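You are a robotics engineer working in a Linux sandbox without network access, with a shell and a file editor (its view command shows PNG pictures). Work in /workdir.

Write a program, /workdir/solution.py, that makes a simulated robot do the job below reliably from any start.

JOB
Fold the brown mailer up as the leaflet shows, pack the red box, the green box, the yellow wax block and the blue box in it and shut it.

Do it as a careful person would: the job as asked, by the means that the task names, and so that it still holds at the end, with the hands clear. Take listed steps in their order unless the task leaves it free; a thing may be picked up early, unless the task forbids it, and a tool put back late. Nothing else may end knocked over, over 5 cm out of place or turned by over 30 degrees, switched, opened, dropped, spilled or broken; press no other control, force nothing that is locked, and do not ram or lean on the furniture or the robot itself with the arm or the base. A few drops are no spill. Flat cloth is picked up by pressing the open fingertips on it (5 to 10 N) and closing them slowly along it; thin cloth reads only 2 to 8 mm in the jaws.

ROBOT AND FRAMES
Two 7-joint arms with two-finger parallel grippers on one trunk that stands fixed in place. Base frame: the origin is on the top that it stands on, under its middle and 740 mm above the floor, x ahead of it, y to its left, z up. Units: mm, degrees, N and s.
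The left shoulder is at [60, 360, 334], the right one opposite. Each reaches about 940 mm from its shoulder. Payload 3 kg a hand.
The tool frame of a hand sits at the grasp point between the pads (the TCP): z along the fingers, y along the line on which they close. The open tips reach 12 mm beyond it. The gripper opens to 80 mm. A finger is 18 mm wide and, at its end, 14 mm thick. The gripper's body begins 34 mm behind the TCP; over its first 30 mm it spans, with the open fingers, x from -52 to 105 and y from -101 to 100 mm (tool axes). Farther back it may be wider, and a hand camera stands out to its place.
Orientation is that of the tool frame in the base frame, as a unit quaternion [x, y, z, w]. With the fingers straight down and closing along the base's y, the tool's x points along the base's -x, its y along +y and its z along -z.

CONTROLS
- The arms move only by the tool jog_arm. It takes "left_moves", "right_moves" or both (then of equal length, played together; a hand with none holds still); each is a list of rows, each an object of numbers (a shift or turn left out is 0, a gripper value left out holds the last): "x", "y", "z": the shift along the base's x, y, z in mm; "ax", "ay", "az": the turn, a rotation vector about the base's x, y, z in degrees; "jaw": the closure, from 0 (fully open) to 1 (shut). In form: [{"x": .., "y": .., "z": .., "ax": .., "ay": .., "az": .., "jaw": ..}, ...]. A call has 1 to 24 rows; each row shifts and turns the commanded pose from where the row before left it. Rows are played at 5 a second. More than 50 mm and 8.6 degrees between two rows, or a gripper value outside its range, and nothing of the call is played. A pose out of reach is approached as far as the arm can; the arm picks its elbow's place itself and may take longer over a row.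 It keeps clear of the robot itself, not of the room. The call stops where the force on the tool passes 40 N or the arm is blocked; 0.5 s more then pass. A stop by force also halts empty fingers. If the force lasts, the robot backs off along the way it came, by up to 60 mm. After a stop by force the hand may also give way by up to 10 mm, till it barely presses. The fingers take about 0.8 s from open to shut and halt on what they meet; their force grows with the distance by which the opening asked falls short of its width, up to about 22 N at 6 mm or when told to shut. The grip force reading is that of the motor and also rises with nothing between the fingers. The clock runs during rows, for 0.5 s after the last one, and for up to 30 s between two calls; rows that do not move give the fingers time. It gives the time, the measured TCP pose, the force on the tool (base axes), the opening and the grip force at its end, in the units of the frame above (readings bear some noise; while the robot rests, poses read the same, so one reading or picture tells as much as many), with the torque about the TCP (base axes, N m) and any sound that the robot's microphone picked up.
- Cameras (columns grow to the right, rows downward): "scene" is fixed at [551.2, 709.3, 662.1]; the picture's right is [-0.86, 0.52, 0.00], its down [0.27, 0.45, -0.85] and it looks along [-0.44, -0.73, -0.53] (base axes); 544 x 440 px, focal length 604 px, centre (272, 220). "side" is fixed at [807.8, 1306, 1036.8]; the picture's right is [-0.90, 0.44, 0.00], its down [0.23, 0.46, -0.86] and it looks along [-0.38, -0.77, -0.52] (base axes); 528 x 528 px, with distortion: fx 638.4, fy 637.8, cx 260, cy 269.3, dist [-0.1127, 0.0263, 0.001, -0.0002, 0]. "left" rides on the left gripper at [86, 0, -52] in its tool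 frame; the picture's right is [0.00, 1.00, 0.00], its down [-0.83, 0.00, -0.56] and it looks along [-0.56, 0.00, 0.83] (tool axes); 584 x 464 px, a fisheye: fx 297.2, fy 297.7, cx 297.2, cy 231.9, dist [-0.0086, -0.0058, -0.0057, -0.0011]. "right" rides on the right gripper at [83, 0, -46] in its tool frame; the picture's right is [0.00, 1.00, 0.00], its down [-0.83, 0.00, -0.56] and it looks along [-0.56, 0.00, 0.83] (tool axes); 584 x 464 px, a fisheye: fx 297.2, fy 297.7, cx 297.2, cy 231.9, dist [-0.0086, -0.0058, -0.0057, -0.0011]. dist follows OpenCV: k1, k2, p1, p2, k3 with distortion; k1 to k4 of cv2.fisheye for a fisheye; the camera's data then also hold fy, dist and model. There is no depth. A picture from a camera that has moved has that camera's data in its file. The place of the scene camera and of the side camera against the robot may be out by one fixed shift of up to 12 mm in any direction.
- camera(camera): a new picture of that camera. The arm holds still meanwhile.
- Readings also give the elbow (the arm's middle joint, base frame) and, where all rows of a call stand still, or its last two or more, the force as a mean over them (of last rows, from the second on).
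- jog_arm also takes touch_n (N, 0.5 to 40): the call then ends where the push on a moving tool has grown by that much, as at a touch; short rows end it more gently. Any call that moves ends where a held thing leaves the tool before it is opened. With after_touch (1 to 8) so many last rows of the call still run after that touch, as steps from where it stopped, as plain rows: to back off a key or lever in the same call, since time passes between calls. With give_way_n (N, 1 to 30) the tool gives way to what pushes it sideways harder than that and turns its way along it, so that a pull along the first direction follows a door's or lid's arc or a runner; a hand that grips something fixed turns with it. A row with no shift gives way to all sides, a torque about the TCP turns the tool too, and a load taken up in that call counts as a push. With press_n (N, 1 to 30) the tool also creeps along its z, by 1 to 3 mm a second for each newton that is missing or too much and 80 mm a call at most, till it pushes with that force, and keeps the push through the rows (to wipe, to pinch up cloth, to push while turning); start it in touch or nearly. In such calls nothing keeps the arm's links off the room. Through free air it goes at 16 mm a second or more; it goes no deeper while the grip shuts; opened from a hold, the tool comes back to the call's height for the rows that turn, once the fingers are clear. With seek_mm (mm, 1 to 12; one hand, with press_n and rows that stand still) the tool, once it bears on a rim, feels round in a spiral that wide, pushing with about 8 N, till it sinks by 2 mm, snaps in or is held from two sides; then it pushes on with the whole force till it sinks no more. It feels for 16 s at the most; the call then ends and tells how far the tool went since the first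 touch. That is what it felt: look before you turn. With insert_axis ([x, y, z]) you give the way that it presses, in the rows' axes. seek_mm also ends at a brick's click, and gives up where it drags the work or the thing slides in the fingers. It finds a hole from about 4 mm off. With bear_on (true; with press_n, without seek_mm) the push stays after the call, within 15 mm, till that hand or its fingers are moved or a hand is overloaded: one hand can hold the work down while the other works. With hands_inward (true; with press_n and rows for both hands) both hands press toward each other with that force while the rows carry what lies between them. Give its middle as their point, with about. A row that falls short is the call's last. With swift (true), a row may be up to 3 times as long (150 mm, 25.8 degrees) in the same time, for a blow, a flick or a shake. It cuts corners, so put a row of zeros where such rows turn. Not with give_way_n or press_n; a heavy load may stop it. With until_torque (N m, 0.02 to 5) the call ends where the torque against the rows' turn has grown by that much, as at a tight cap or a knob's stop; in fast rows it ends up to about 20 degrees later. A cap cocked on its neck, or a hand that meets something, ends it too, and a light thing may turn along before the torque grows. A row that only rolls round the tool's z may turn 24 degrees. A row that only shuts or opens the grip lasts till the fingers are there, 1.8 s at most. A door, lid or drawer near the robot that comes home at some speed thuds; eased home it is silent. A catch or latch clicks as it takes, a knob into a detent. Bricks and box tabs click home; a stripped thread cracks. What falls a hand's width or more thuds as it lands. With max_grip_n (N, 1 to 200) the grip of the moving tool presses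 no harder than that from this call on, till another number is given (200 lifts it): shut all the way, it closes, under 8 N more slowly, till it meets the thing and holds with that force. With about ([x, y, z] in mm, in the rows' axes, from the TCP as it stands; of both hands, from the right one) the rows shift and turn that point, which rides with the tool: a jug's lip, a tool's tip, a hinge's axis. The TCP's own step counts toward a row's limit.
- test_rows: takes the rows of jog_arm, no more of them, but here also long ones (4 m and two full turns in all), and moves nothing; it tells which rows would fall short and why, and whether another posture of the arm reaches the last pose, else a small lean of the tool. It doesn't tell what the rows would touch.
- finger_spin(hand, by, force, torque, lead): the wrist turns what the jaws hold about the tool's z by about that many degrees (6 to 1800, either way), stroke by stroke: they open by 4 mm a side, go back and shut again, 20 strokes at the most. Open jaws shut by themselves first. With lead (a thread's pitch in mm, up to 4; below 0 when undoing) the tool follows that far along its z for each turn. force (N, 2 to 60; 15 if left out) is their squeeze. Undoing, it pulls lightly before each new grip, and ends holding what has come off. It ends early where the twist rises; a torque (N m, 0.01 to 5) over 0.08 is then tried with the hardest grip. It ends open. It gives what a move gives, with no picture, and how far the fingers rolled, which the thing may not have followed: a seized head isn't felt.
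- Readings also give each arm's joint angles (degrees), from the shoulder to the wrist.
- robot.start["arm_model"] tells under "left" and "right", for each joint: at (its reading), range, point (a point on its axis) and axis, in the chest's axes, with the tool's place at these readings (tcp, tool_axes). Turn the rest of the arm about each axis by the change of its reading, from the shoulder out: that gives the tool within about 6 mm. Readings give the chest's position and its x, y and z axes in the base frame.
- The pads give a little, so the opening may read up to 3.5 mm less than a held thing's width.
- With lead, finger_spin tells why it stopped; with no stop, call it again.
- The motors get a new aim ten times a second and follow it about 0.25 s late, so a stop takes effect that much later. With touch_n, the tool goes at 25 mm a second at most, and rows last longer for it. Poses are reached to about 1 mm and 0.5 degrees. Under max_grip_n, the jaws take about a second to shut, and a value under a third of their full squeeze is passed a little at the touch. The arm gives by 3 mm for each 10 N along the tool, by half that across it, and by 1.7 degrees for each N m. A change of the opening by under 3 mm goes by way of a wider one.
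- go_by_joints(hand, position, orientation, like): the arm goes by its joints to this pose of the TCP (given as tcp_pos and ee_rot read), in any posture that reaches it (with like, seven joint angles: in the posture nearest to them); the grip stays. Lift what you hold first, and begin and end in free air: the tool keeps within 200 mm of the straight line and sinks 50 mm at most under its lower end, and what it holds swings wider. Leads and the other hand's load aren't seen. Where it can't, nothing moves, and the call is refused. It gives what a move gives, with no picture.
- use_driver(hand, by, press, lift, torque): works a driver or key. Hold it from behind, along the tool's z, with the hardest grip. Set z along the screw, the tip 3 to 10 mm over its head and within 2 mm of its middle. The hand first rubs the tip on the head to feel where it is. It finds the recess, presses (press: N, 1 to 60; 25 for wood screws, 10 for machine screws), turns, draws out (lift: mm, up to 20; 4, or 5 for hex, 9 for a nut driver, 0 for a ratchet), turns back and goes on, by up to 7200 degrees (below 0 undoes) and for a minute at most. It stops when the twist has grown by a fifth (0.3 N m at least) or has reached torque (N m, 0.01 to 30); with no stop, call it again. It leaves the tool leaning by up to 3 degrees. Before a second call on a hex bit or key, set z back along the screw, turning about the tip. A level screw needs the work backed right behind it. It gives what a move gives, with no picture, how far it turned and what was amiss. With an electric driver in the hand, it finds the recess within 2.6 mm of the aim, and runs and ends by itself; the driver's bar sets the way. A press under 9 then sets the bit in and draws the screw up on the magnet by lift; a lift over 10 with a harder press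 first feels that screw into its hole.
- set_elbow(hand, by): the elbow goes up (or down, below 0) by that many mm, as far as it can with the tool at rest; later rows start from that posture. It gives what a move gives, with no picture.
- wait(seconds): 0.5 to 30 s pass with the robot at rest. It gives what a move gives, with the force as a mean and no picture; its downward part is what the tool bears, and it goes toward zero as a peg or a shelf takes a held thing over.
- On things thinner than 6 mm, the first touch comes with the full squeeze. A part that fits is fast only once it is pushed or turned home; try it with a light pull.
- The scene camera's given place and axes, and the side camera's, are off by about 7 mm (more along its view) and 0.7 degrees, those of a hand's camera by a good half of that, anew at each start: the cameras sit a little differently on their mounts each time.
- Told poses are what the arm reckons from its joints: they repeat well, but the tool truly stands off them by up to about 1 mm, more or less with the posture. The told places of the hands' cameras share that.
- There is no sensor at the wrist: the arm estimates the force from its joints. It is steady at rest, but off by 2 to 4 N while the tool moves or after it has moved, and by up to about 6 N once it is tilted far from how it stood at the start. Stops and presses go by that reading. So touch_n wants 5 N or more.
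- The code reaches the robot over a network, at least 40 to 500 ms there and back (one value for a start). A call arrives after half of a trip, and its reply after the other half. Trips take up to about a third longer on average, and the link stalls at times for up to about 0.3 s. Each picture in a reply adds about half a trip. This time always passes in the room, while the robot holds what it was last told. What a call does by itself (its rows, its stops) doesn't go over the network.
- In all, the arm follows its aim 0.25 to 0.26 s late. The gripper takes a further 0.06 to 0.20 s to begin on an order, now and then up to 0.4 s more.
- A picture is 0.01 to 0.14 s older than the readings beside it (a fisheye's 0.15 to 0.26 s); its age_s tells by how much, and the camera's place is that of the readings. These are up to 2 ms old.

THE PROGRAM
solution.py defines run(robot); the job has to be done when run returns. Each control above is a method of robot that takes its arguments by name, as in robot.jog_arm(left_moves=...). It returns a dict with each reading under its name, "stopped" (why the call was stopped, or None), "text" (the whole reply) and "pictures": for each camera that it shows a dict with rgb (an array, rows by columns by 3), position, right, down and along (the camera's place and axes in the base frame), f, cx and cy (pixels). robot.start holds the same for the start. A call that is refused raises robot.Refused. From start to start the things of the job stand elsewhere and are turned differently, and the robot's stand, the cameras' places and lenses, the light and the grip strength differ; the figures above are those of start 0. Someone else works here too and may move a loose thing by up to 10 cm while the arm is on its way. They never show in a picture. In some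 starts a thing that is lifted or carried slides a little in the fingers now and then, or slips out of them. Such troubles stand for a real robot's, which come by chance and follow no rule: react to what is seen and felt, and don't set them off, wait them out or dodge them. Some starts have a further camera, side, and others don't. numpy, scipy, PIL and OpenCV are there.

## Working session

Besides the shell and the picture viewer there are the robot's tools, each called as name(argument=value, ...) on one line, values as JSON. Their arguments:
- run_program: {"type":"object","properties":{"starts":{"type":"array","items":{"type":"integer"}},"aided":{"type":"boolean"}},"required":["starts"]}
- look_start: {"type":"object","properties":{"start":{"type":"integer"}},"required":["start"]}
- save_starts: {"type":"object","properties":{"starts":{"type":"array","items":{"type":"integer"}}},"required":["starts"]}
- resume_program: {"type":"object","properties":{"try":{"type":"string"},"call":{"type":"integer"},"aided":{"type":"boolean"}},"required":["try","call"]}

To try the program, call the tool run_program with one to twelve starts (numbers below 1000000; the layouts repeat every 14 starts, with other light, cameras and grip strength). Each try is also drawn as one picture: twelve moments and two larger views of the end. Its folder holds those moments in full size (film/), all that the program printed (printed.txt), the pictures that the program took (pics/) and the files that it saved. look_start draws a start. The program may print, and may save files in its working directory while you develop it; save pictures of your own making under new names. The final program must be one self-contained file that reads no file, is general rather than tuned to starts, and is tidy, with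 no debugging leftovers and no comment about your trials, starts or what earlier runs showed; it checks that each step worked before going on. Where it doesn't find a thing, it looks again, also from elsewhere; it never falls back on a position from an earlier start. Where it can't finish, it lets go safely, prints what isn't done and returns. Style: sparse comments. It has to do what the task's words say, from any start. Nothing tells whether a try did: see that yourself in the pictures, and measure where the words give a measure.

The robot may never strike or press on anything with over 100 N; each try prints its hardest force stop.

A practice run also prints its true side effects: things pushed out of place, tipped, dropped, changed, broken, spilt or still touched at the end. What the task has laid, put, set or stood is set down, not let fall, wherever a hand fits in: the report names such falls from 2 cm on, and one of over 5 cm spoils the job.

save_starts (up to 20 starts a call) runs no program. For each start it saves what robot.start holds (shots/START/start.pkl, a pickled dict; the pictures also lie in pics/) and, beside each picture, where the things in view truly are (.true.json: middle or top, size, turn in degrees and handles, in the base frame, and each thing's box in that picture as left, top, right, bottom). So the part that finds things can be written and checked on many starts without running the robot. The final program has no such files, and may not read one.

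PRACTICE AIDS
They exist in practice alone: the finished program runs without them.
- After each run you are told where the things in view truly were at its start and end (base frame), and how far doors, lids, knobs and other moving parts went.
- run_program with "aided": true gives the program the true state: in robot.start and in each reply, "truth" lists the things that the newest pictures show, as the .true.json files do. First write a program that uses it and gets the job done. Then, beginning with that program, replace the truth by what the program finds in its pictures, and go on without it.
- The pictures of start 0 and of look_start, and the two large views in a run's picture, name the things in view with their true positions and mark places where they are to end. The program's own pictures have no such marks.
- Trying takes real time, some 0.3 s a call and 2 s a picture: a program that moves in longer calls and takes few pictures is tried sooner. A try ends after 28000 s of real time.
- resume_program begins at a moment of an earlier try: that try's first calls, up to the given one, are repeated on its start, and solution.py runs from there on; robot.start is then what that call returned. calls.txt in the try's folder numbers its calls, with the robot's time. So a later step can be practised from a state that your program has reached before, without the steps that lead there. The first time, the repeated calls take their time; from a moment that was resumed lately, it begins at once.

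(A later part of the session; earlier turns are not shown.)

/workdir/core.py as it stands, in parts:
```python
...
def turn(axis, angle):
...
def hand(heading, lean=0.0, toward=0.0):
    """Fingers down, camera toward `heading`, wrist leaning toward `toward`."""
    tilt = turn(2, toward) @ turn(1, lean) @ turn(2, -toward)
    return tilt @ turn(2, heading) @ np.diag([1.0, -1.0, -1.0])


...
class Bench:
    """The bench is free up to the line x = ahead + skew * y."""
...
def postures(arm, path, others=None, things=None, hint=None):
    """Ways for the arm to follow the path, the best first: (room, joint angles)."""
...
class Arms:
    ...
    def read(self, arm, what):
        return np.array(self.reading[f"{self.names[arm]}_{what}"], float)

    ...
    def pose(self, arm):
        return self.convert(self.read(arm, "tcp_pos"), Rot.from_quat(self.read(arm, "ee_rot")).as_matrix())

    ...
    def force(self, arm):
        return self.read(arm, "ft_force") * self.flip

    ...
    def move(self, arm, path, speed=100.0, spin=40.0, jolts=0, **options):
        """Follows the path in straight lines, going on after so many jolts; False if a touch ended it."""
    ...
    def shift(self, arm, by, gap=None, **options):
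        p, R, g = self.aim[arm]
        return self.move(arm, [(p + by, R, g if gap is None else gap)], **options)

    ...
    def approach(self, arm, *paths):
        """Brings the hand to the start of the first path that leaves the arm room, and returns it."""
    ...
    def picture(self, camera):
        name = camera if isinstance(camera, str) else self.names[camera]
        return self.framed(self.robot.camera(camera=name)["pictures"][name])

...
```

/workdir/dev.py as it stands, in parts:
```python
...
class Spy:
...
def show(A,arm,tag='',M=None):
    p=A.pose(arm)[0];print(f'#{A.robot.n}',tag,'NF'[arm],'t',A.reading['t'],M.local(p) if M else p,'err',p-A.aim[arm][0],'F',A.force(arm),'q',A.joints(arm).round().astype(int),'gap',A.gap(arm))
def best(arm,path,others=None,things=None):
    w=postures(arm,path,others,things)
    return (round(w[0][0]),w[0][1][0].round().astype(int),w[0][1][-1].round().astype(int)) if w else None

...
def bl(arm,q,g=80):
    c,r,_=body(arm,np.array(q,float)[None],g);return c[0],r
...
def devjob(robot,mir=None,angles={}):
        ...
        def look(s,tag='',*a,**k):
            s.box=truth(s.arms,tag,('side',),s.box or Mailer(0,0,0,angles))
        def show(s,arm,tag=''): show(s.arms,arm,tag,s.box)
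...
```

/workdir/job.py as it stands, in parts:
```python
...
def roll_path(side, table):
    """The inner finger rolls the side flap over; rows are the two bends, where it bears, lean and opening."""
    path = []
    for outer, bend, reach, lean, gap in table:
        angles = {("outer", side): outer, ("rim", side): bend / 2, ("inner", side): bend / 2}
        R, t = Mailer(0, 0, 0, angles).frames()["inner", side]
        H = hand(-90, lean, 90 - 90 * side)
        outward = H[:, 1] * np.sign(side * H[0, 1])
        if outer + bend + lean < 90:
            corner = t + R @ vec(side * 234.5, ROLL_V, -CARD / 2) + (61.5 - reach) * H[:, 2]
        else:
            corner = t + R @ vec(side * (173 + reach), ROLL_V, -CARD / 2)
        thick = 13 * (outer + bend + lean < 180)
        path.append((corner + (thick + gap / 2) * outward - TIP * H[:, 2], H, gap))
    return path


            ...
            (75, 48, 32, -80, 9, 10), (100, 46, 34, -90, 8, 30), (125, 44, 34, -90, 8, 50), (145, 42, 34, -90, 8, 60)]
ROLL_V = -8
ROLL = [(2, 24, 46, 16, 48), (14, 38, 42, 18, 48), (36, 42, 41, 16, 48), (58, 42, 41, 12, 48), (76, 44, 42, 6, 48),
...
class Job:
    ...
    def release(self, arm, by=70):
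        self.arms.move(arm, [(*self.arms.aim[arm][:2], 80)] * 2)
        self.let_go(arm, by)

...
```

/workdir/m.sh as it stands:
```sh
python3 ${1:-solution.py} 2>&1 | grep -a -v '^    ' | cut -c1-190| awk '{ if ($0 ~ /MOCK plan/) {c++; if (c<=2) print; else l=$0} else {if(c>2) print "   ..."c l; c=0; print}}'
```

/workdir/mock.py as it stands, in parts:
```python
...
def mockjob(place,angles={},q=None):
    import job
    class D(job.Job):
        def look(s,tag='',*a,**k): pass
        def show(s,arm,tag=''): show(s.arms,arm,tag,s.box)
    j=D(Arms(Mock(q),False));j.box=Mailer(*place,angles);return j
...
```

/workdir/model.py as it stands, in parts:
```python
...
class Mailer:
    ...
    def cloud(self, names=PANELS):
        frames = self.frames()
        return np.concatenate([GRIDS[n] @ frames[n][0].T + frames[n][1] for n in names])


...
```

resume_program(try="039_start0", call=114, aided=true)

```text
start 0: the program ran to its end; ended at 303 s after 52 calls; force stops 3, the hardest at 58 N; side effects: mailer front is still touched; mailer left side is still touched; mailer left inner is still touched; picture: runs/041_start0/film.png
truly, at the start (base frame, mm): brown mailer middle [142.0, -195.0, 2.0], turned 87.0 degrees; red box middle [97.0, 179.0, 22.0], turned 89.0 degrees; brown mailer inside top [138.0, -195.0, 3.0], turned 87.0 degrees; green box middle [29.0, 179.0, 22.0], turned 89.0 degrees; yellow wax block middle [229.0, 177.0, 21.0], turned 89.0 degrees; blue box middle [164.0, 178.0, 21.0], turned 89.0 degrees
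truly, at the end (base frame, mm): brown mailer middle [250.0, -80.0, 2.0], turned 150.0 degrees; red box middle [97.0, 179.0, 22.0], turned 89.0 degrees; brown mailer inside top [248.0, -83.0, 4.0], turned 150.0 degrees; green box middle [29.0, 179.0, 22.0], turned 89.0 degrees; yellow wax block middle [229.0, 177.0, 21.0], turned 89.0 degrees; blue box middle [164.0, 178.0, 21.0], turned 89.0 degrees; brown mailer left wall top middle [339.0, -130.0, 67.0], turned to 15.5 degrees (shut 90.0, open 0.0); brown mailer left inner wall middle [313.0, -115.0, 61.0], turned to 93.0 degrees (shut 90.0, open 0.0); brown mailer left outer wall middle [340.0, -131.0, 33.0], turned to 90.4 degrees (shut 90.0, open 0.0); brown mailer left front ear middle [354.0, -98.0, 31.0], turned to 90.0 degrees (shut 90.0, open 0.0); brown mailer front wall middle [282.0, -24.0, 33.0], turned to 90.0 degrees (shut 90.0, open 0.0); brown mailer left back ear middle [313.0, -170.0, 40.0], turned to 91.6 degrees (shut 90.0, open 0.0); brown mailer right front ear middle [170.0, 40.0, 34.0], turned to -0.9 degrees (shut 90.0, open 0.0); brown mailer right outer wall middle [132.0, -13.0, 4.0], turned to 0.1 degrees (shut 90.0, open 0.0); brown mailer back wall middle [213.0, -145.0, 33.0], turned to 69.9 degrees (shut 90.0, open 0.0); brown mailer right wall top middle [102.0, 5.0, 5.0], turned to 0.0 degrees (shut 90.0, open 0.0)
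truly, parts that move: brown mailer front wall turns from 90 (shut) to 0 (open) degrees: 81 at the start, 81 to 90.1 on the way, 90 at the end; brown mailer lid turns from 90 (shut) to 0 (open) degrees: -11.6 at the start, -11.9 to -11.6 on the way, -11.9 at the end; brown mailer back wall turns from 90 (shut) to 0 (open) degrees: 76.7 at the start, 61.7 to 76.7 on the way, 69.9 at the end; brown mailer left front ear turns from 90 (shut) to 0 (open) degrees: -0.8 at the start, -0.8 to 143.8 on the way, 90 at the end; brown mailer right front ear turns from 90 (shut) to 0 (open) degrees: -0.9 at the start, -0.9 to -0.9 on the way, -0.9 at the end; brown mailer left lid wing turns from 90 (shut) to 0 (open) degrees: 0 at the start, 0 to 0.1 on the way, 0.1 at the end; brown mailer left outer wall turns from 90 (shut) to 0 (open) degrees: 0 at the start, -0.2 to 90.4 on the way, 90.4 at the end; brown mailer left back ear turns from 90 (shut) to 0 (open) degrees: -0.8 at the start, -0.8 to 132.5 on the way, 91.6 at the end
#1 start [251. -80. 150.]  front=90 back=65 lid=-12
#7 bent [249. -81. 150.]  front=89 back=62 be-=132
#7  N t 229.1 [-109.2   25.3   46. ] err [0.1 0.6 0.1] F [ 1.7  2.2 -0.3] q [  30   11    5  160  -14   17 -191] gap 60.1
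#9 rest [250. -80. 150.]  front=90 be-=77
#14 bent [250. -80. 150.]  front=90 back=66 fe-=143 be-=77
#14  N t 246.2 [-111.9  -25.4   41.7] err [ 0.  -0.3 -0.3] F [ 2.1 -1.4  0.1] q [  20   16   14  156  -24   10 -183] gap 60.0
#16 rest [250. -80. 150.]  front=90 back=66 fe-=84 be-=77
#22 edge N t 264.4 [-245.9  -33.8    7.2] err [0. 0. 0.] F [ 2.4 -0.1  0.1] q [ 26  28  -1 142   4  11  51] gap 0.0
#27 lifted [249. -80. 150.]  front=90 back=68 fe-=85 be-=77 outer-=33 rim-=16 inner-=13
#27  N t 275.5 [-200.5  -34.8  104.3] err [0.3 0.1 1.6] F [ 2.7 -1.6 -0.5] q [ 32   8  -3 150   1  22  58] gap 0.0
#29 rest [250. -80. 150.]  front=90 back=68 fe-=84 outer-=11 rim-=2
  !posture off 30 [ -4.  -6.  44. 140. -31.  44. -70.] [0.6, -5.5, 39.7, 139.9, -31.2, 44.3, -69.3]
#35 (2, 24, 46, 16, 48)[ 5.7 -2.7  0.9]47.0 [248. -79. 150.]  front=90 back=69 outer-=11 rim-=2
#37 (14, 38, 42, 18, 48)[ 5.9 -2.7  1.5]47.1 [248. -79. 150.]  front=90 back=69 fe-=83 be-=76 outer-=18 rim-=17 inner-=12
#39 (36, 42, 41, 16, 48)[ 2.   0.7 -0.8]47.6 [248. -79. 150.]  front=90 back=69 fe-=85 be-=76 outer-=35 rim-=30 inner-=14
#41 (58, 42, 41, 12, 48)[ 4.1 -2.1 -0.2]47.7 [249. -80. 150.]  front=90 fe-=87 be-=76 outer-=58 rim-=30 inner-=12
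#43 (76, 44, 42, 6, 48)[3.3 0.8 0.7]47.9 [249. -80. 150.]  front=90 fe-=89 be-=85 outer-=80 rim-=26 inner-=10
#45 (90, 55, 44, 0, 48)[4.2 0.3 0.7]47.3 [248. -80. 150.]  front=90 fe-=90 be-=96 outer-=90 rim-=37 inner-=14
#47 (91, 88, 46, 0, 48)[ 2.7 -1.3  4. ]47.4 [249. -80. 150.]  front=90 back=69 fe-=90 be-=95 outer-=90 rim-=34 inner-=54
#49 (90, 105, 34, 0, 44)[ 1.2 -0.3 11.9]43.1 [249. -80. 150.]  front=90 back=69 fe-=90 be-=93 outer-=90 rim-=20 inner-=83
  ! 50 jog_arm ['stopped in row 2 (right hand): force at 52 N']
  ! 51 jog_arm ['stopped in row 2 (right hand): force at 58 N']
  ! 52 jog_arm ['stopped in row 2 (right hand): force at 46 N']
FAILED the right arm stopped in row 2 (right hand): the force on the tool passed its limit at 46 N (the readings are from after the stop); the commanded pose is now the measured one
```

```bash
cd /workdir
cat > solution.py <<'E'
import sys;sys.path.insert(0,'/workdir')
from dev import *
from job import *
def hook(u,v,z,lean=12):
    H=hand(0,lean,-90);return vec(u,v,z)-H@vec(0,-40,TIP),H,80
def work(j,put=lambda *a,**k:0):
    A=j.arms;A.aim[FAR]=(*A.aim[FAR][:2],0);M=Mailer(250,-80,150)
    def step(rows):
        for row in rows:
            A.move(NEAR,M.path(roll_path(-1,[row])),speed=20);j.look(str(row)+str(A.force(NEAR))+str(A.gap(NEAR)))
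    step([(90,90,40,12,44)])
    j.release(FAR,110);j.look('rel')
    A.things=cKDTree(j.box.cloud())
    path=A.approach(FAR,M.path([hook(55,232,240),hook(55,232,178),hook(55,150,200),hook(55,97,215)]))
    A.move(FAR,path[1:],speed=80);j.look('prop')
    step([(90, 110, 35, 6, 43), (90, 125, 35, 0, 37), (90, 145, 38, 0, 30),(90, 165, 41, 0, 20), (90, 180, 42, 0, 10)])
    A.shift(NEAR,vec(0,0,0),0);j.look('shut');j.show(NEAR)
    A.shift(NEAR,vec(0,0,0),30);j.look('open');j.show(NEAR)
def run(robot):
    try: work(devjob(robot,False))
    except Failed as e: print('FAILED',e)
if __name__=='__main__':
    from mock import *
    Bench.ahead=600
    j=mockjob((250,-80,150),dict(front=90,back=65,lid=-12),[[-12,15,39,154,-50,20,-155],[65,14,0,156,0,10,34]]);work(j);print(j.arms.reading['t'],j.arms.robot.n)
E
./m.sh | grep -v '^#'
```

```text
  MOCK plan F [ 175. -100.  218.] room -47 [ 86   7  -2 126  12  37  45] [ 80  -5  -5 146  15  32  32] 9 {'trunk': (19, 3), 'other': (-47, 0)}
Traceback (most recent call last):
  File "/workdir/solution.py", line 25, in <module>
  File "/workdir/solution.py", line 14, in work
  File "/workdir/core.py", line 381, in approach
core.Failed: the left arm finds no free way
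```

```bash
cd /workdir && cat > t.py <<'E'
from dev import *
from job import *
Bench.ahead=600
def hook(u,v,z,lean,out=0,cam=0):
    H=turn(1,out)@hand(cam,lean,-90);return vec(u,v,z)-H@vec(0,-40 if cam==0 else 40,TIP),H,80
for pl in ((250,-80,150),(260,-60,165),(260,-60,180)):
  M=Mailer(*pl,dict(front=90,back=65,lid=-12))
  ws=postures(NEAR,M.path(roll_path(-1,[(90,90,40,12,44),(90,180,42,0,10)])),bl(FAR,[65,14,0,156,0,10,34]))
  print(pl,[(round(r),t[0].round().astype(int)) for r,t in ws[:3]])
  o=bl(NEAR,ws[0][1][0],40)
  for name,pts in (('tuck',[(70,232,178),(70,150,200),(70,97,215)]),('wing',[(135,185,115),(135,130,128),(135,82,140)])):
    for lean,out,cam in ((12,0,0),(25,0,0),(25,20,0),(40,0,0),(12,0,180),(25,0,180)):
      print('  ',name,lean,out,cam,best(FAR,M.path([hook(*p,lean,out,cam) for p in pts]),o))
E
python3 t.py
```

```text
(250, -80, 150) [(24, array([ -33,   16,   66,  160,  -11,   20, -197])), (25, array([ -36,   18,   67,  159,  -19,   20, -191])), (25, array([ -42,   24,   69,  158,  -33,   23, -181]))]
   tuck 12 0 0 (-11, array([ 88,  13,  -2, 130,  15,  29,  44]), array([ 82,  -7,  -6, 148,  15,  31,  34]))
   tuck 25 0 0 (-5, array([ 87,  13,   1, 133,  47,  18,  15]), array([ 81,  -7,  -4, 151,  46,  23,   7]))
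   tuck 25 20 0 (16, array([ 67,  24,  32, 118, 117, -20, -65]), array([   8,    9,   77,  134,  146,  -14, -102]))
   tuck 40 0 0 (-1, array([ 89,  15,  -1, 130,  93,  20, -29]), array([ 83,  -5,  -7, 150,  83,  26, -29]))
   tuck 12 0 180 (-41, array([  81,   13,    5,  130,   12,   28, -134]), array([  75,   -7,    2,  148,   16,   31, -147]))
   tuck 25 0 180 (-24, array([  87,   13,    1,  133,   47,   18, -165]), array([  81,   -7,   -3,  151,   46,   23, -173]))
   wing 12 0 0 (6, array([ 29,  22,  53, 143, -36,  17,  82]), array([-23,  16,  96, 159, -26,  16,  67]))
   wing 25 0 0 (-4, array([105,  15, -10, 140,  82,  12, -13]), array([101,   0, -14, 156,  79,  13, -19]))
   wing 25 20 0 (-14, array([ 113,   21,  -19,  127,  164,   -2, -101]), array([ 115,    5,  -28,  145,  163,    1, -109]))
   wing 40 0 0 (-2, array([ 87,  16,   4, 138, 120,  20, -55]), array([ 82,   2,   0, 155, 112,  25, -55]))
   wing 12 0 180 (28, array([ 19,  30,  62, 141, -52,  23, -87]), array([-20,  24,  89, 157, -46,  21, -99]))
   wing 25 0 180 (29, array([ 33,  25,  43, 146, -50,  -2, -90]), array([-12,  23,  74, 161, -53,   0, -99]))
(260, -60, 165) [(4, array([ -16,   18,   54,  151,  -12,   26, -207])), (4, array([ -18,   19,   55,  151,  -14,   26, -205])), (4, array([ -22,   22,   58,  151,  -20,   27, -201]))]
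   tuck 12 0 0 (-18, array([ 86,  15,  -4, 126,  12,  28,  57]), array([ 82,  -7,  -7, 148,  11,  28,  50]))
   tuck 25 0 0 (-12, array([ 87,  16,  -2, 131,  43,  13,  29]), array([ 82,  -6,  -4, 153,  44,  15,  22]))
   tuck 25 20 0 (-14, array([ 97,  28, -11, 104, 164, -20, -97]), array([103,   5, -21, 131, 157, -14, -96]))
   tuck 40 0 0 (-9, array([ 85,  18,   2, 126, 101,  12, -27]), array([ 80,  -3,  -2, 149,  98,  17, -29]))
   tuck 12 0 180 (-39, array([  82,   15,    0,  126,   10,   28, -122]), array([  77,   -7,   -2,  148,   12,   28, -130]))
   tuck 25 0 180 (-27, array([  89,   16,   -5,  131,   44,   14, -151]), array([  85,   -6,   -7,  153,   44,   15, -158]))
   wing 12 0 0 (20, array([ 34,  24,  46, 138, -38,  18,  97]), array([-16,  10,  91, 158, -18,  13,  78]))
   wing 25 0 0 (15, array([ 50,  23,  25, 142, -49,  -5, 106]), array([ 11,  13,  54, 158, -57,  -8, 105]))
   wing 25 20 0 (-5, array([  83,   19,   -4,  132, -112,    5, -188]), array([  76,    5,   -2,  146, -132,    4, -173]))
   wing 40 0 0 (9, array([ 86,  20,   3, 131, 136,  14, -60]), array([ 83,   4,   1, 150, 133,  18, -61]))
   wing 12 0 180 (10, array([ 41,  21,  40, 139, -29,  16, -89]), array([ -24,    4,  104,  158,    5,   12, -120]))
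   wing 25 0 180 (29, array([ 50,  23,  25, 142, -48,  -5, -75]), array([ 11,  12,  53, 158, -57,  -8, -75]))
(260, -60, 180) [(-1, array([ -18,   25,   57,  146,  -26,   32, -208])), (-1, array([ -26,   33,   64,  145,  -39,   37, -199])), (-1, array([ -28,   35,   65,  144,  -41,   38, -198]))]
   tuck 12 0 0 (-19, array([ 79,  20,  -1, 120,   6,  29,  73]), array([ 77,  -3,  -2, 145,   7,  27,  69]))
   tuck 25 0 0 (-13, array([ 82,  20,  -2, 127,  28,  10,  54]), array([ 78,  -3,   1, 151,  35,   9,  45]))
   tuck 25 20 0 (-44, array([ 98,  36, -16,  92, 164, -27, -85]), array([121,  13, -37, 125, 152, -19, -74]))
   tuck 40 0 0 (-10, array([ 89,  24,  -5, 118, 108,   5, -21]), array([ 89,   2,  -8, 142, 118,   6, -34]))
   tuck 12 0 180 (-38, array([  76,   20,    2,  120,    4,   29, -106]), array([  73,   -3,    1,  145,    7,   27, -112]))
   tuck 25 0 180 (-27, array([  80,   20,    0,  127,   25,   10, -124]), array([  74,   -3,    5,  151,   35,    9, -135]))
   wing 12 0 0 (12, array([ 51,  23,  30, 131, -28,  19, 103]), array([ 34,   6,  46, 152,  -8,  13,  87]))
   wing 25 0 0 (19, array([ 68,  23,   9, 137, -32,  -5, 108]), array([ 62,   9,  10, 156, -36, -10, 109]))
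   wing 25 20 0 (14, array([  80,   22,   -1,  128,  -88,   13, -200]), array([  80,    7,   -3,  146, -101,   12, -190]))
   wing 40 0 0 (20, array([100,  27, -13, 122, 146,   9, -54]), array([105,  11, -20, 141, 154,  13, -66]))
   wing 12 0 180 (-2, array([ 74,  20,   9, 132,  -5,  16, -94]), array([  68,    4,   14,  152,    4,   12, -102]))
   wing 25 0 180 (15, array([ 68,  23,   9, 137, -32,  -5, -72]), array([ 62,   9,  10, 156, -36, -10, -71]))
```

```bash
cd /workdir && python3 - <<'E'
s=open('solution.py').read()
s=s.replace("lean=12):\n    H=hand(0,lean,-90);return vec(u,v,z)-H@vec(0,-40,TIP)","lean=15):\n    H=hand(180,lean,-90);return vec(u,v,z)-H@vec(0,40,TIP)")
s=s.replace("hook(55,232,240),hook(55,232,178),hook(55,150,200),hook(55,97,215)","hook(135,180,250),hook(135,180,115),hook(135,130,128),hook(135,84,140)")
open('solution.py','w').write(s)
E
./m.sh | grep -v '^#'
```

```text
  MOCK plan F [112. -49. 141.] room 28 [-12  41 100 141 -49  43 -88] [-19  32  85 156 -60  23 -90] 10 {}
  MOCK route 2 0.3 [30.1 27.9]
  MOCK route 2 1.1 [30.1 27.9]
26.6 13
```

resume_program(try="041_start0", call=161, aided=true)

```text
start 0: the program ran to its end; ended at 317 s after 11 calls; force stops 0; side effects: mailer left side is still touched; mailer left roll is still touched; mailer left inner is still touched; mailer flap is still touched; picture: runs/042_start0/film.png
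truly, at the start (base frame, mm): brown mailer middle [142.0, -195.0, 2.0], turned 87.0 degrees; red box middle [97.0, 179.0, 22.0], turned 89.0 degrees; brown mailer inside top [138.0, -195.0, 3.0], turned 87.0 degrees; green box middle [29.0, 179.0, 22.0], turned 89.0 degrees; yellow wax block middle [229.0, 177.0, 21.0], turned 89.0 degrees; blue box middle [164.0, 178.0, 21.0], turned 89.0 degrees
truly, at the end (base frame, mm): brown mailer middle [247.0, -79.0, 4.0], turned 149.0 degrees; red box middle [97.0, 179.0, 22.0], turned 89.0 degrees; brown mailer inside top [245.0, -82.0, 5.0], turned 149.0 degrees; green box middle [29.0, 179.0, 22.0], turned 89.0 degrees; yellow wax block middle [229.0, 177.0, 21.0], turned 89.0 degrees; blue box middle [164.0, 178.0, 21.0], turned 89.0 degrees; brown mailer left inner wall middle [310.0, -115.0, 67.0], turned to 55.4 degrees (shut 90.0, open 0.0); brown mailer left wall top middle [339.0, -132.0, 66.0], turned to 41.4 degrees (shut 90.0, open 0.0); brown mailer right lid wing middle [113.0, -85.0, 134.0], turned to 1.5 degrees (shut 90.0, open 0.0); brown mailer left outer wall middle [338.0, -132.0, 32.0], turned to 87.1 degrees (shut 90.0, open 0.0); brown mailer left front ear middle [354.0, -96.0, 33.0], turned to 89.0 degrees (shut 90.0, open 0.0); brown mailer left back ear middle [316.0, -160.0, 31.0], turned to 89.5 degrees (shut 90.0, open 0.0); brown mailer left lid wing middle [311.0, -204.0, 126.0], turned to 0.1 degrees (shut 90.0, open 0.0); brown mailer right back ear middle [105.0, -68.0, 39.0], turned to -0.4 degrees (shut 90.0, open 0.0); brown mailer front wall middle [283.0, -20.0, 33.0], turned to 82.3 degrees (shut 90.0, open 0.0); brown mailer back wall middle [216.0, -133.0, 37.0], turned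 to 91.0 degrees (shut 90.0, open 0.0)
truly, parts that move: brown mailer front wall turns from 90 (shut) to 0 (open) degrees: 89.7 at the start, 82.3 to 90.1 on the way, 82.3 at the end; brown mailer right front ear turns from 90 (shut) to 0 (open) degrees: -0.9 at the start, -0.9 to -0.9 on the way, -0.9 at the end; brown mailer right outer wall turns from 90 (shut) to 0 (open) degrees: 0 at the start, 0 to 0.1 on the way, 0.1 at the end; brown mailer right wall top turns from 90 (shut) to 0 (open) degrees: 0.1 at the start, 0 to 0.1 on the way, 0 at the end; brown mailer back wall turns from 90 (shut) to 0 (open) degrees: 65.2 at the start, 61.7 to 91 on the way, 91 at the end; brown mailer right back ear turns from 90 (shut) to 0 (open) degrees: -0.4 at the start, -0.4 to -0.4 on the way, -0.4 at the end; brown mailer right inner wall turns from 90 (shut) to 0 (open) degrees: -0 at the start, -0 to -0 on the way, -0 at the end; brown mailer left front ear turns from 90 (shut) to 0 (open) degrees: -0.8 at the start, -0.8 to 143.8 on the way, 89 at the end
#1 start [249. -80. 150.]  front=90 back=69 fe-=90 be-=95 outer-=90 rim-=34 inner-=54
#3 (90, 90, 40, 12, 44)[ 4.  -0.5  8.1]44.8 [249. -80. 150.]  front=90 back=69 fe-=90 be-=96 outer-=90 rim-=34 inner-=53
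#6 rel [248. -80. 150.]  front=90 back=69 lid=-12 fe-=90 be-=96 outer-=90 rim-=35 inner-=53
#10 prop [247. -79. 149.] z3 tilt2 front=87 back=87 wing+=2 fe-=90 be-=90 outer-=90 rim-=36 inner-=53
  ! 11 jog_arm ['the right forearm leant on something, up to 34 N', 'stopped in row 3 (right hand): the arm was blocked (forearm on something outside)']
FAILED the right arm stopped in row 3 (right hand): the arm was blocked (forearm on something outside); the commanded pose is now the measured one
```

```bash
cd /workdir
python3 - <<'E'
s=open('job.py').read()
s=s.replace("H = hand(-90, lean, 90 - 90 * side)\n","H = turn(0, np.interp(outer + bend, (120, 180), (0, ROLL_LEAN))) @ hand(-90, lean, 90 - 90 * side)\n").replace("ROLL_V = -8","ROLL_V, ROLL_LEAN = 0, 15")
open('job.py','w').write(s)
s=open('solution.py').read()
s=s.replace("hook(135,84,140)","hook(135,92,140)")
open('solution.py','w').write(s)
E
./m.sh | grep -v '^#'
```

```text
  MOCK plan F [108. -56. 141.] room 30 [-12  41 100 141 -49  43 -88] [-16  32  84 155 -60  23 -90] 9 {}
  MOCK route 2 0.2 [12.7 36.5]
  MOCK route 2 0.9 [12.7 36.5]
26.6 13
```

resume_program(try="041_start0", call=161, aided=true)

```text
start 0: the program ran to its end; ended at 327 s after 24 calls; force stops 0; side effects: mailer left inner is still touched; mailer right dust is still touched; mailer left roll is still touched; picture: runs/043_start0/film.png
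truly, at the start (base frame, mm): brown mailer middle [142.0, -195.0, 2.0], turned 87.0 degrees; red box middle [97.0, 179.0, 22.0], turned 89.0 degrees; brown mailer inside top [138.0, -195.0, 3.0], turned 87.0 degrees; green box middle [29.0, 179.0, 22.0], turned 89.0 degrees; yellow wax block middle [229.0, 177.0, 21.0], turned 89.0 degrees; blue box middle [164.0, 178.0, 21.0], turned 89.0 degrees
truly, at the end (base frame, mm): brown mailer middle [248.0, -81.0, 7.0], turned 148.0 degrees; red box middle [97.0, 179.0, 22.0], turned 89.0 degrees; brown mailer inside top [246.0, -85.0, 9.0], turned 148.0 degrees; green box middle [29.0, 180.0, 22.0], turned 89.0 degrees; yellow wax block middle [229.0, 177.0, 21.0], turned 89.0 degrees; blue box middle [164.0, 178.0, 21.0], turned 89.0 degrees; brown mailer left inner wall middle [327.0, -129.0, 37.0], turned to 113.3 degrees (shut 90.0, open 0.0); brown mailer left outer wall middle [339.0, -136.0, 30.0], turned to 89.5 degrees (shut 90.0, open 0.0); brown mailer left wall top middle [340.0, -135.0, 63.0], turned to 49.0 degrees (shut 90.0, open 0.0); brown mailer left front ear middle [357.0, -101.0, 30.0], turned to 89.5 degrees (shut 90.0, open 0.0); brown mailer right lid wing middle [116.0, -97.0, 145.0], turned to 1.4 degrees (shut 90.0, open 0.0); brown mailer left back ear middle [315.0, -168.0, 34.0], turned to 89.5 degrees (shut 90.0, open 0.0); brown mailer right back ear middle [107.0, -71.0, 52.0], turned to -0.4 degrees (shut 90.0, open 0.0); brown mailer front wall middle [287.0, -24.0, 34.0], turned to 82.5 degrees (shut 90.0, open 0.0); brown mailer back wall middle [215.0, -139.0, 42.0], turned to 82.5 degrees (shut 90.0, open 0.0); brown mailer right outer wall middle [134.0, -10.0, 18.0],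 turned to -1.5 degrees (shut 90.0, open 0.0)
truly, parts that move: brown mailer left wall top turns from 90 (shut) to 0 (open) degrees: 34.3 at the start, 32.9 to 57.6 on the way, 49 at the end; brown mailer left inner wall turns from 90 (shut) to 0 (open) degrees: 53.8 at the start, 53.8 to 123.4 on the way, 113.3 at the end; brown mailer left outer wall turns from 90 (shut) to 0 (open) degrees: 90.4 at the start, 86.2 to 90.4 on the way, 89.5 at the end; brown mailer left front ear turns from 90 (shut) to 0 (open) degrees: 90.1 at the start, 88.8 to 90.3 on the way, 89.5 at the end; brown mailer front wall turns from 90 (shut) to 0 (open) degrees: 89.7 at the start, 81.7 to 89.7 on the way, 82.5 at the end; brown mailer right front ear turns from 90 (shut) to 0 (open) degrees: -0.9 at the start, -0.9 to -0.9 on the way, -0.9 at the end; brown mailer left back ear turns from 90 (shut) to 0 (open) degrees: 95.4 at the start, 88.8 to 95.4 on the way, 89.5 at the end; brown mailer right outer wall turns from 90 (shut) to 0 (open) degrees: 0.1 at the start, -1.5 to 0.1 on the way, -1.5 at the end
#1 start [249. -80. 150.]  front=90 back=69 fe-=90 be-=95 outer-=90 rim-=34 inner-=54
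#3 (90, 90, 40, 12, 44)[ 6.9 -0.4  6.8]45.0 [246. -81. 149.]  front=89 back=69 fe-=90 be-=95 outer-=90 rim-=33 inner-=59
#6 rel [244. -80. 149.]  front=89 back=69 lid=-12 fe-=90 be-=95 outer-=90 rim-=33 inner-=60
#10 prop [244. -76. 146.] z3 tilt2 front=83 back=82 wing+=2 fe-=90 be-=90 outer-=90 rim-=33 inner-=61
#12 (90, 110, 35, 6, 43)[0.6 2.1 3.6]42.9 [244. -76. 146.] z3 tilt2 front=82 back=82 wing+=2 fe-=89 be-=89 outer-=86 rim-=42 inner-=74
#14 (90, 125, 35, 0, 37)[0.5 1.  3.2]36.9 [245. -76. 146.] z5 tilt3 front=82 back=82 fe-=90 be-=90 outer-=89 rim-=43 inner-=87
#16 (90, 145, 38, 0, 30)[0.6 1.2 4.3]29.3 [245. -76. 146.] z5 tilt3 front=82 back=82 fe-=90 be-=90 outer-=90 rim-=41 inner-=109
#18 (90, 165, 41, 0, 20)[2.6 0.6 6.6]22.4 [246. -78. 146.] z6 tilt5 front=82 back=82 fe-=90 be-=90 outer-=90 rim-=41 inner-=123
#20 (90, 180, 42, 0, 10)[0.8 3.9 7.3]13.2 [246. -80. 147.] z8 tilt6 front=82 back=82 fe-=90 be-=90 outer-=90 rim-=53 inner-=123
#22 shut [245. -80. 148.] z8 tilt6 front=82 back=82 fe-=90 be-=90 outer-=90 rim-=58 inner-=122
#22  N t 325.2 [-103.3   -8.7   35.2] err [-0.1 -0.6  0.6] F [2.8 1.  5.6] q [ -18   28   51  148  -50   38 -162] gap 10.1
#24 open [248. -81. 148.] z7 tilt6 front=82 back=82 fe-=90 be-=90 outer-=90 rim-=49 inner-=113
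#24  N t 327.1 [-99.9  -8.2  35.4] err [-0.2 -0.2  0.8] F [0.8 1.7 3. ] q [ -18   28   51  149  -50   38 -162] gap 30.4
```

```bash
cd /workdir
cat > solution.py <<'E'
import sys;sys.path.insert(0,'/workdir')
from dev import *
from job import *
def run(robot):
    j=devjob(robot,False);A=j.arms;A.aim[NEAR]=(*A.aim[NEAR][:2],0)
    A.shift(FAR,vec(0,0,120));j.look('far up')
    A.shift(FAR,vec(100,150,0))
    A.shift(NEAR,vec(-45,0,3),speed=50);j.look('moved')
    A.shift(NEAR,vec(0,0,0),16);j.look('loose')
    M=j.box
    for z in (45,40,38,36,35,34,33,32,31,30):
        A.move(NEAR,M.path([(vec(-98.5,-4,z),hand(-90,12,-90),12.5)]),speed=10);j.look(f'{z} {A.pose(NEAR)[0][2]} {A.force(NEAR)} {A.gap(NEAR)}')
        if A.force(NEAR)[2]>24: break
    A.shift(NEAR,vec(0,0,0),0);j.look('shut');j.show(NEAR)
    A.shift(NEAR,vec(0,0,0),30);j.look('open');j.show(NEAR)
    A.shift(NEAR,vec(0,0,70));j.look('up');A.picture(NEAR)
E
```

```text
(no output)
```

resume_program(try="043_start0", call=183, aided=true)

```text
start 0: the program ran to its end; ended at 349 s after 33 calls; force stops 0; side effects: mailer right inner is still touched; mailer left side is still touched; mailer left inner is still touched; picture: runs/044_start0/film.png
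truly, at the start (base frame, mm): brown mailer middle [142.0, -195.0, 2.0], turned 87.0 degrees; red box middle [97.0, 179.0, 22.0], turned 89.0 degrees; brown mailer inside top [138.0, -195.0, 3.0], turned 87.0 degrees; green box middle [29.0, 179.0, 22.0], turned 89.0 degrees; yellow wax block middle [229.0, 177.0, 21.0], turned 89.0 degrees; blue box middle [164.0, 178.0, 21.0], turned 89.0 degrees
truly, at the end (base frame, mm): brown mailer middle [219.0, -82.0, 40.0], turned 150.0 degrees; red box middle [97.0, 179.0, 22.0], turned 89.0 degrees; brown mailer inside top [217.0, -86.0, 40.0], turned 150.0 degrees; green box middle [29.0, 180.0, 22.0], turned 89.0 degrees; yellow wax block middle [229.0, 177.0, 21.0], turned 89.0 degrees; blue box middle [164.0, 178.0, 21.0], turned 89.0 degrees; brown mailer left inner wall middle [279.0, -135.0, 87.0], turned to 96.9 degrees (shut 90.0, open 0.0); brown mailer left wall top middle [290.0, -152.0, 110.0], turned to 49.1 degrees (shut 90.0, open 0.0); brown mailer left outer wall middle [301.0, -143.0, 79.0], turned to 87.9 degrees (shut 90.0, open 0.0); brown mailer left front ear middle [314.0, -110.0, 95.0], turned to 89.2 degrees (shut 90.0, open 0.0); brown mailer left back ear middle [279.0, -174.0, 66.0], turned to 89.2 degrees (shut 90.0, open 0.0); brown mailer front wall middle [241.0, -35.0, 94.0], turned to 82.6 degrees (shut 90.0, open 0.0); brown mailer back wall middle [181.0, -147.0, 43.0], turned to 82.2 degrees (shut 90.0, open 0.0); brown mailer left lid wing middle [245.0, -251.0, 129.0], turned to 0.1 degrees (shut 90.0, open 0.0); brown mailer lid middle [146.0, -192.0, 117.0], turned to -11.5 degrees (shut 90.0, open 0.0); brown mailer right front ear middle [131.0, 30.0, 81.0], turned to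 -0.8 degrees (shut 90.0, open 0.0)
truly, parts that move: brown mailer left wall top turns from 90 (shut) to 0 (open) degrees: 34.3 at the start, 32.9 to 69.1 on the way, 49.1 at the end; brown mailer left inner wall turns from 90 (shut) to 0 (open) degrees: 53.8 at the start, 53.8 to 123.4 on the way, 96.9 at the end; brown mailer left outer wall turns from 90 (shut) to 0 (open) degrees: 90.4 at the start, 86.2 to 90.4 on the way, 87.9 at the end; brown mailer left front ear turns from 90 (shut) to 0 (open) degrees: 90.1 at the start, 88.8 to 90.3 on the way, 89.2 at the end; brown mailer front wall turns from 90 (shut) to 0 (open) degrees: 89.7 at the start, 81.7 to 89.7 on the way, 82.6 at the end; brown mailer right front ear turns from 90 (shut) to 0 (open) degrees: -0.9 at the start, -0.9 to -0.8 on the way, -0.8 at the end; brown mailer left back ear turns from 90 (shut) to 0 (open) degrees: 95.4 at the start, 88.8 to 95.4 on the way, 89.2 at the end; brown mailer right outer wall turns from 90 (shut) to 0 (open) degrees: 0.1 at the start, 0.1 to 0.1 on the way, 0.1 at the end
#1 start [245. -80. 148.] z8 tilt6 front=82 back=82 fe-=90 be-=90 outer-=90 rim-=58 inner-=122
#3 far up [244. -81. 148.] z8 tilt6 front=83 back=83 fe-=90 be-=90 outer-=90 rim-=59 inner-=121
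#6 moved [202. -81. 148.] z7 tilt3 front=83 back=83 lid=-10 fe-=90 be-=90 outer-=90 rim-=59 inner-=120
#8 loose [205. -85. 150.]  front=83 back=82 lid=-10 fe-=90 be-=90 outer-=90 rim-=53 inner-=116
#10 45 44.0 [0.8 1.9 0.3] 13.5 [204. -87. 150.]  front=83 back=82 lid=-11 fe-=90 be-=90 outer-=90 rim-=51 inner-=121
#12 40 39.9 [2.2 1.4 5.6] 13.3 [203. -87. 150.]  front=83 back=82 lid=-11 fe-=90 be-=90 outer-=90 rim-=53 inner-=120
#14 38 38.7 [0.6 0.8 9.3] 13.3 [203. -87. 150.]  front=83 back=82 lid=-11 fe-=90 be-=90 outer-=90 rim-=53 inner-=120
#16 36 38.3 [ 0.2  1.2 16.7] 13.2 [203. -87. 150.]  front=83 back=83 lid=-11 fe-=90 be-=90 outer-=90 rim-=56 inner-=118
#18 35 38.2 [-0.2  0.7 17. ] 13.2 [203. -87. 150.]  front=83 back=83 lid=-11 fe-=90 be-=90 outer-=90 rim-=57 inner-=117
#20 34 37.9 [-0.3 -0.3 20.3] 13.3 [203. -87. 150.]  front=83 back=83 lid=-11 fe-=90 be-=90 outer-=90 rim-=60 inner-=114
#22 33 37.5 [ 0.4 -2.2 22.9] 13.6 [203. -87. 149.] z2 tilt1 front=83 back=83 lid=-11 fe-=90 be-=90 outer-=90 rim-=63 inner-=111
#24 32 37.3 [ 1.1 -0.3 21.8] 13.4 [203. -87. 149.] z3 tilt1 front=83 back=83 lid=-11 fe-=90 be-=90 outer-=90 rim-=66 inner-=109
#26 31 37.1 [ 1.1 -1.7 26.1] 13.8 [203. -86. 149.] z3 tilt1 front=83 back=83 lid=-11 fe-=90 be-=90 outer-=90 rim-=68 inner-=107
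#28 shut [204. -82. 147.] z4 tilt1 front=83 back=83 lid=-11 fe-=90 be-=90 outer-=90 rim-=69 inner-=111
#28  N t 344.6 [-101.    -8.3   36.9] err [0.9 0.8 5.9] F [ 2.4 -1.8 27.4] q [ -18   23   52  156  -54   30 -155] gap 9.9
#30 open [205. -86. 149.]  front=83 back=82 lid=-11 fe-=90 be-=90 outer-=89 rim-=59 inner-=104
#30  N t 347.2 [-98.5  -8.1  38.1] err [1.3 1.  7.1] F [1.1 1.9 1.1] q [ -19   23   53  156  -53   30 -156] gap 30.1
#32 up [219. -82. 150.] z40 tilt23 front=83 back=82 lid=-12 fe-=89 be-=89 outer-=88 rim-=49 inner-=97
```

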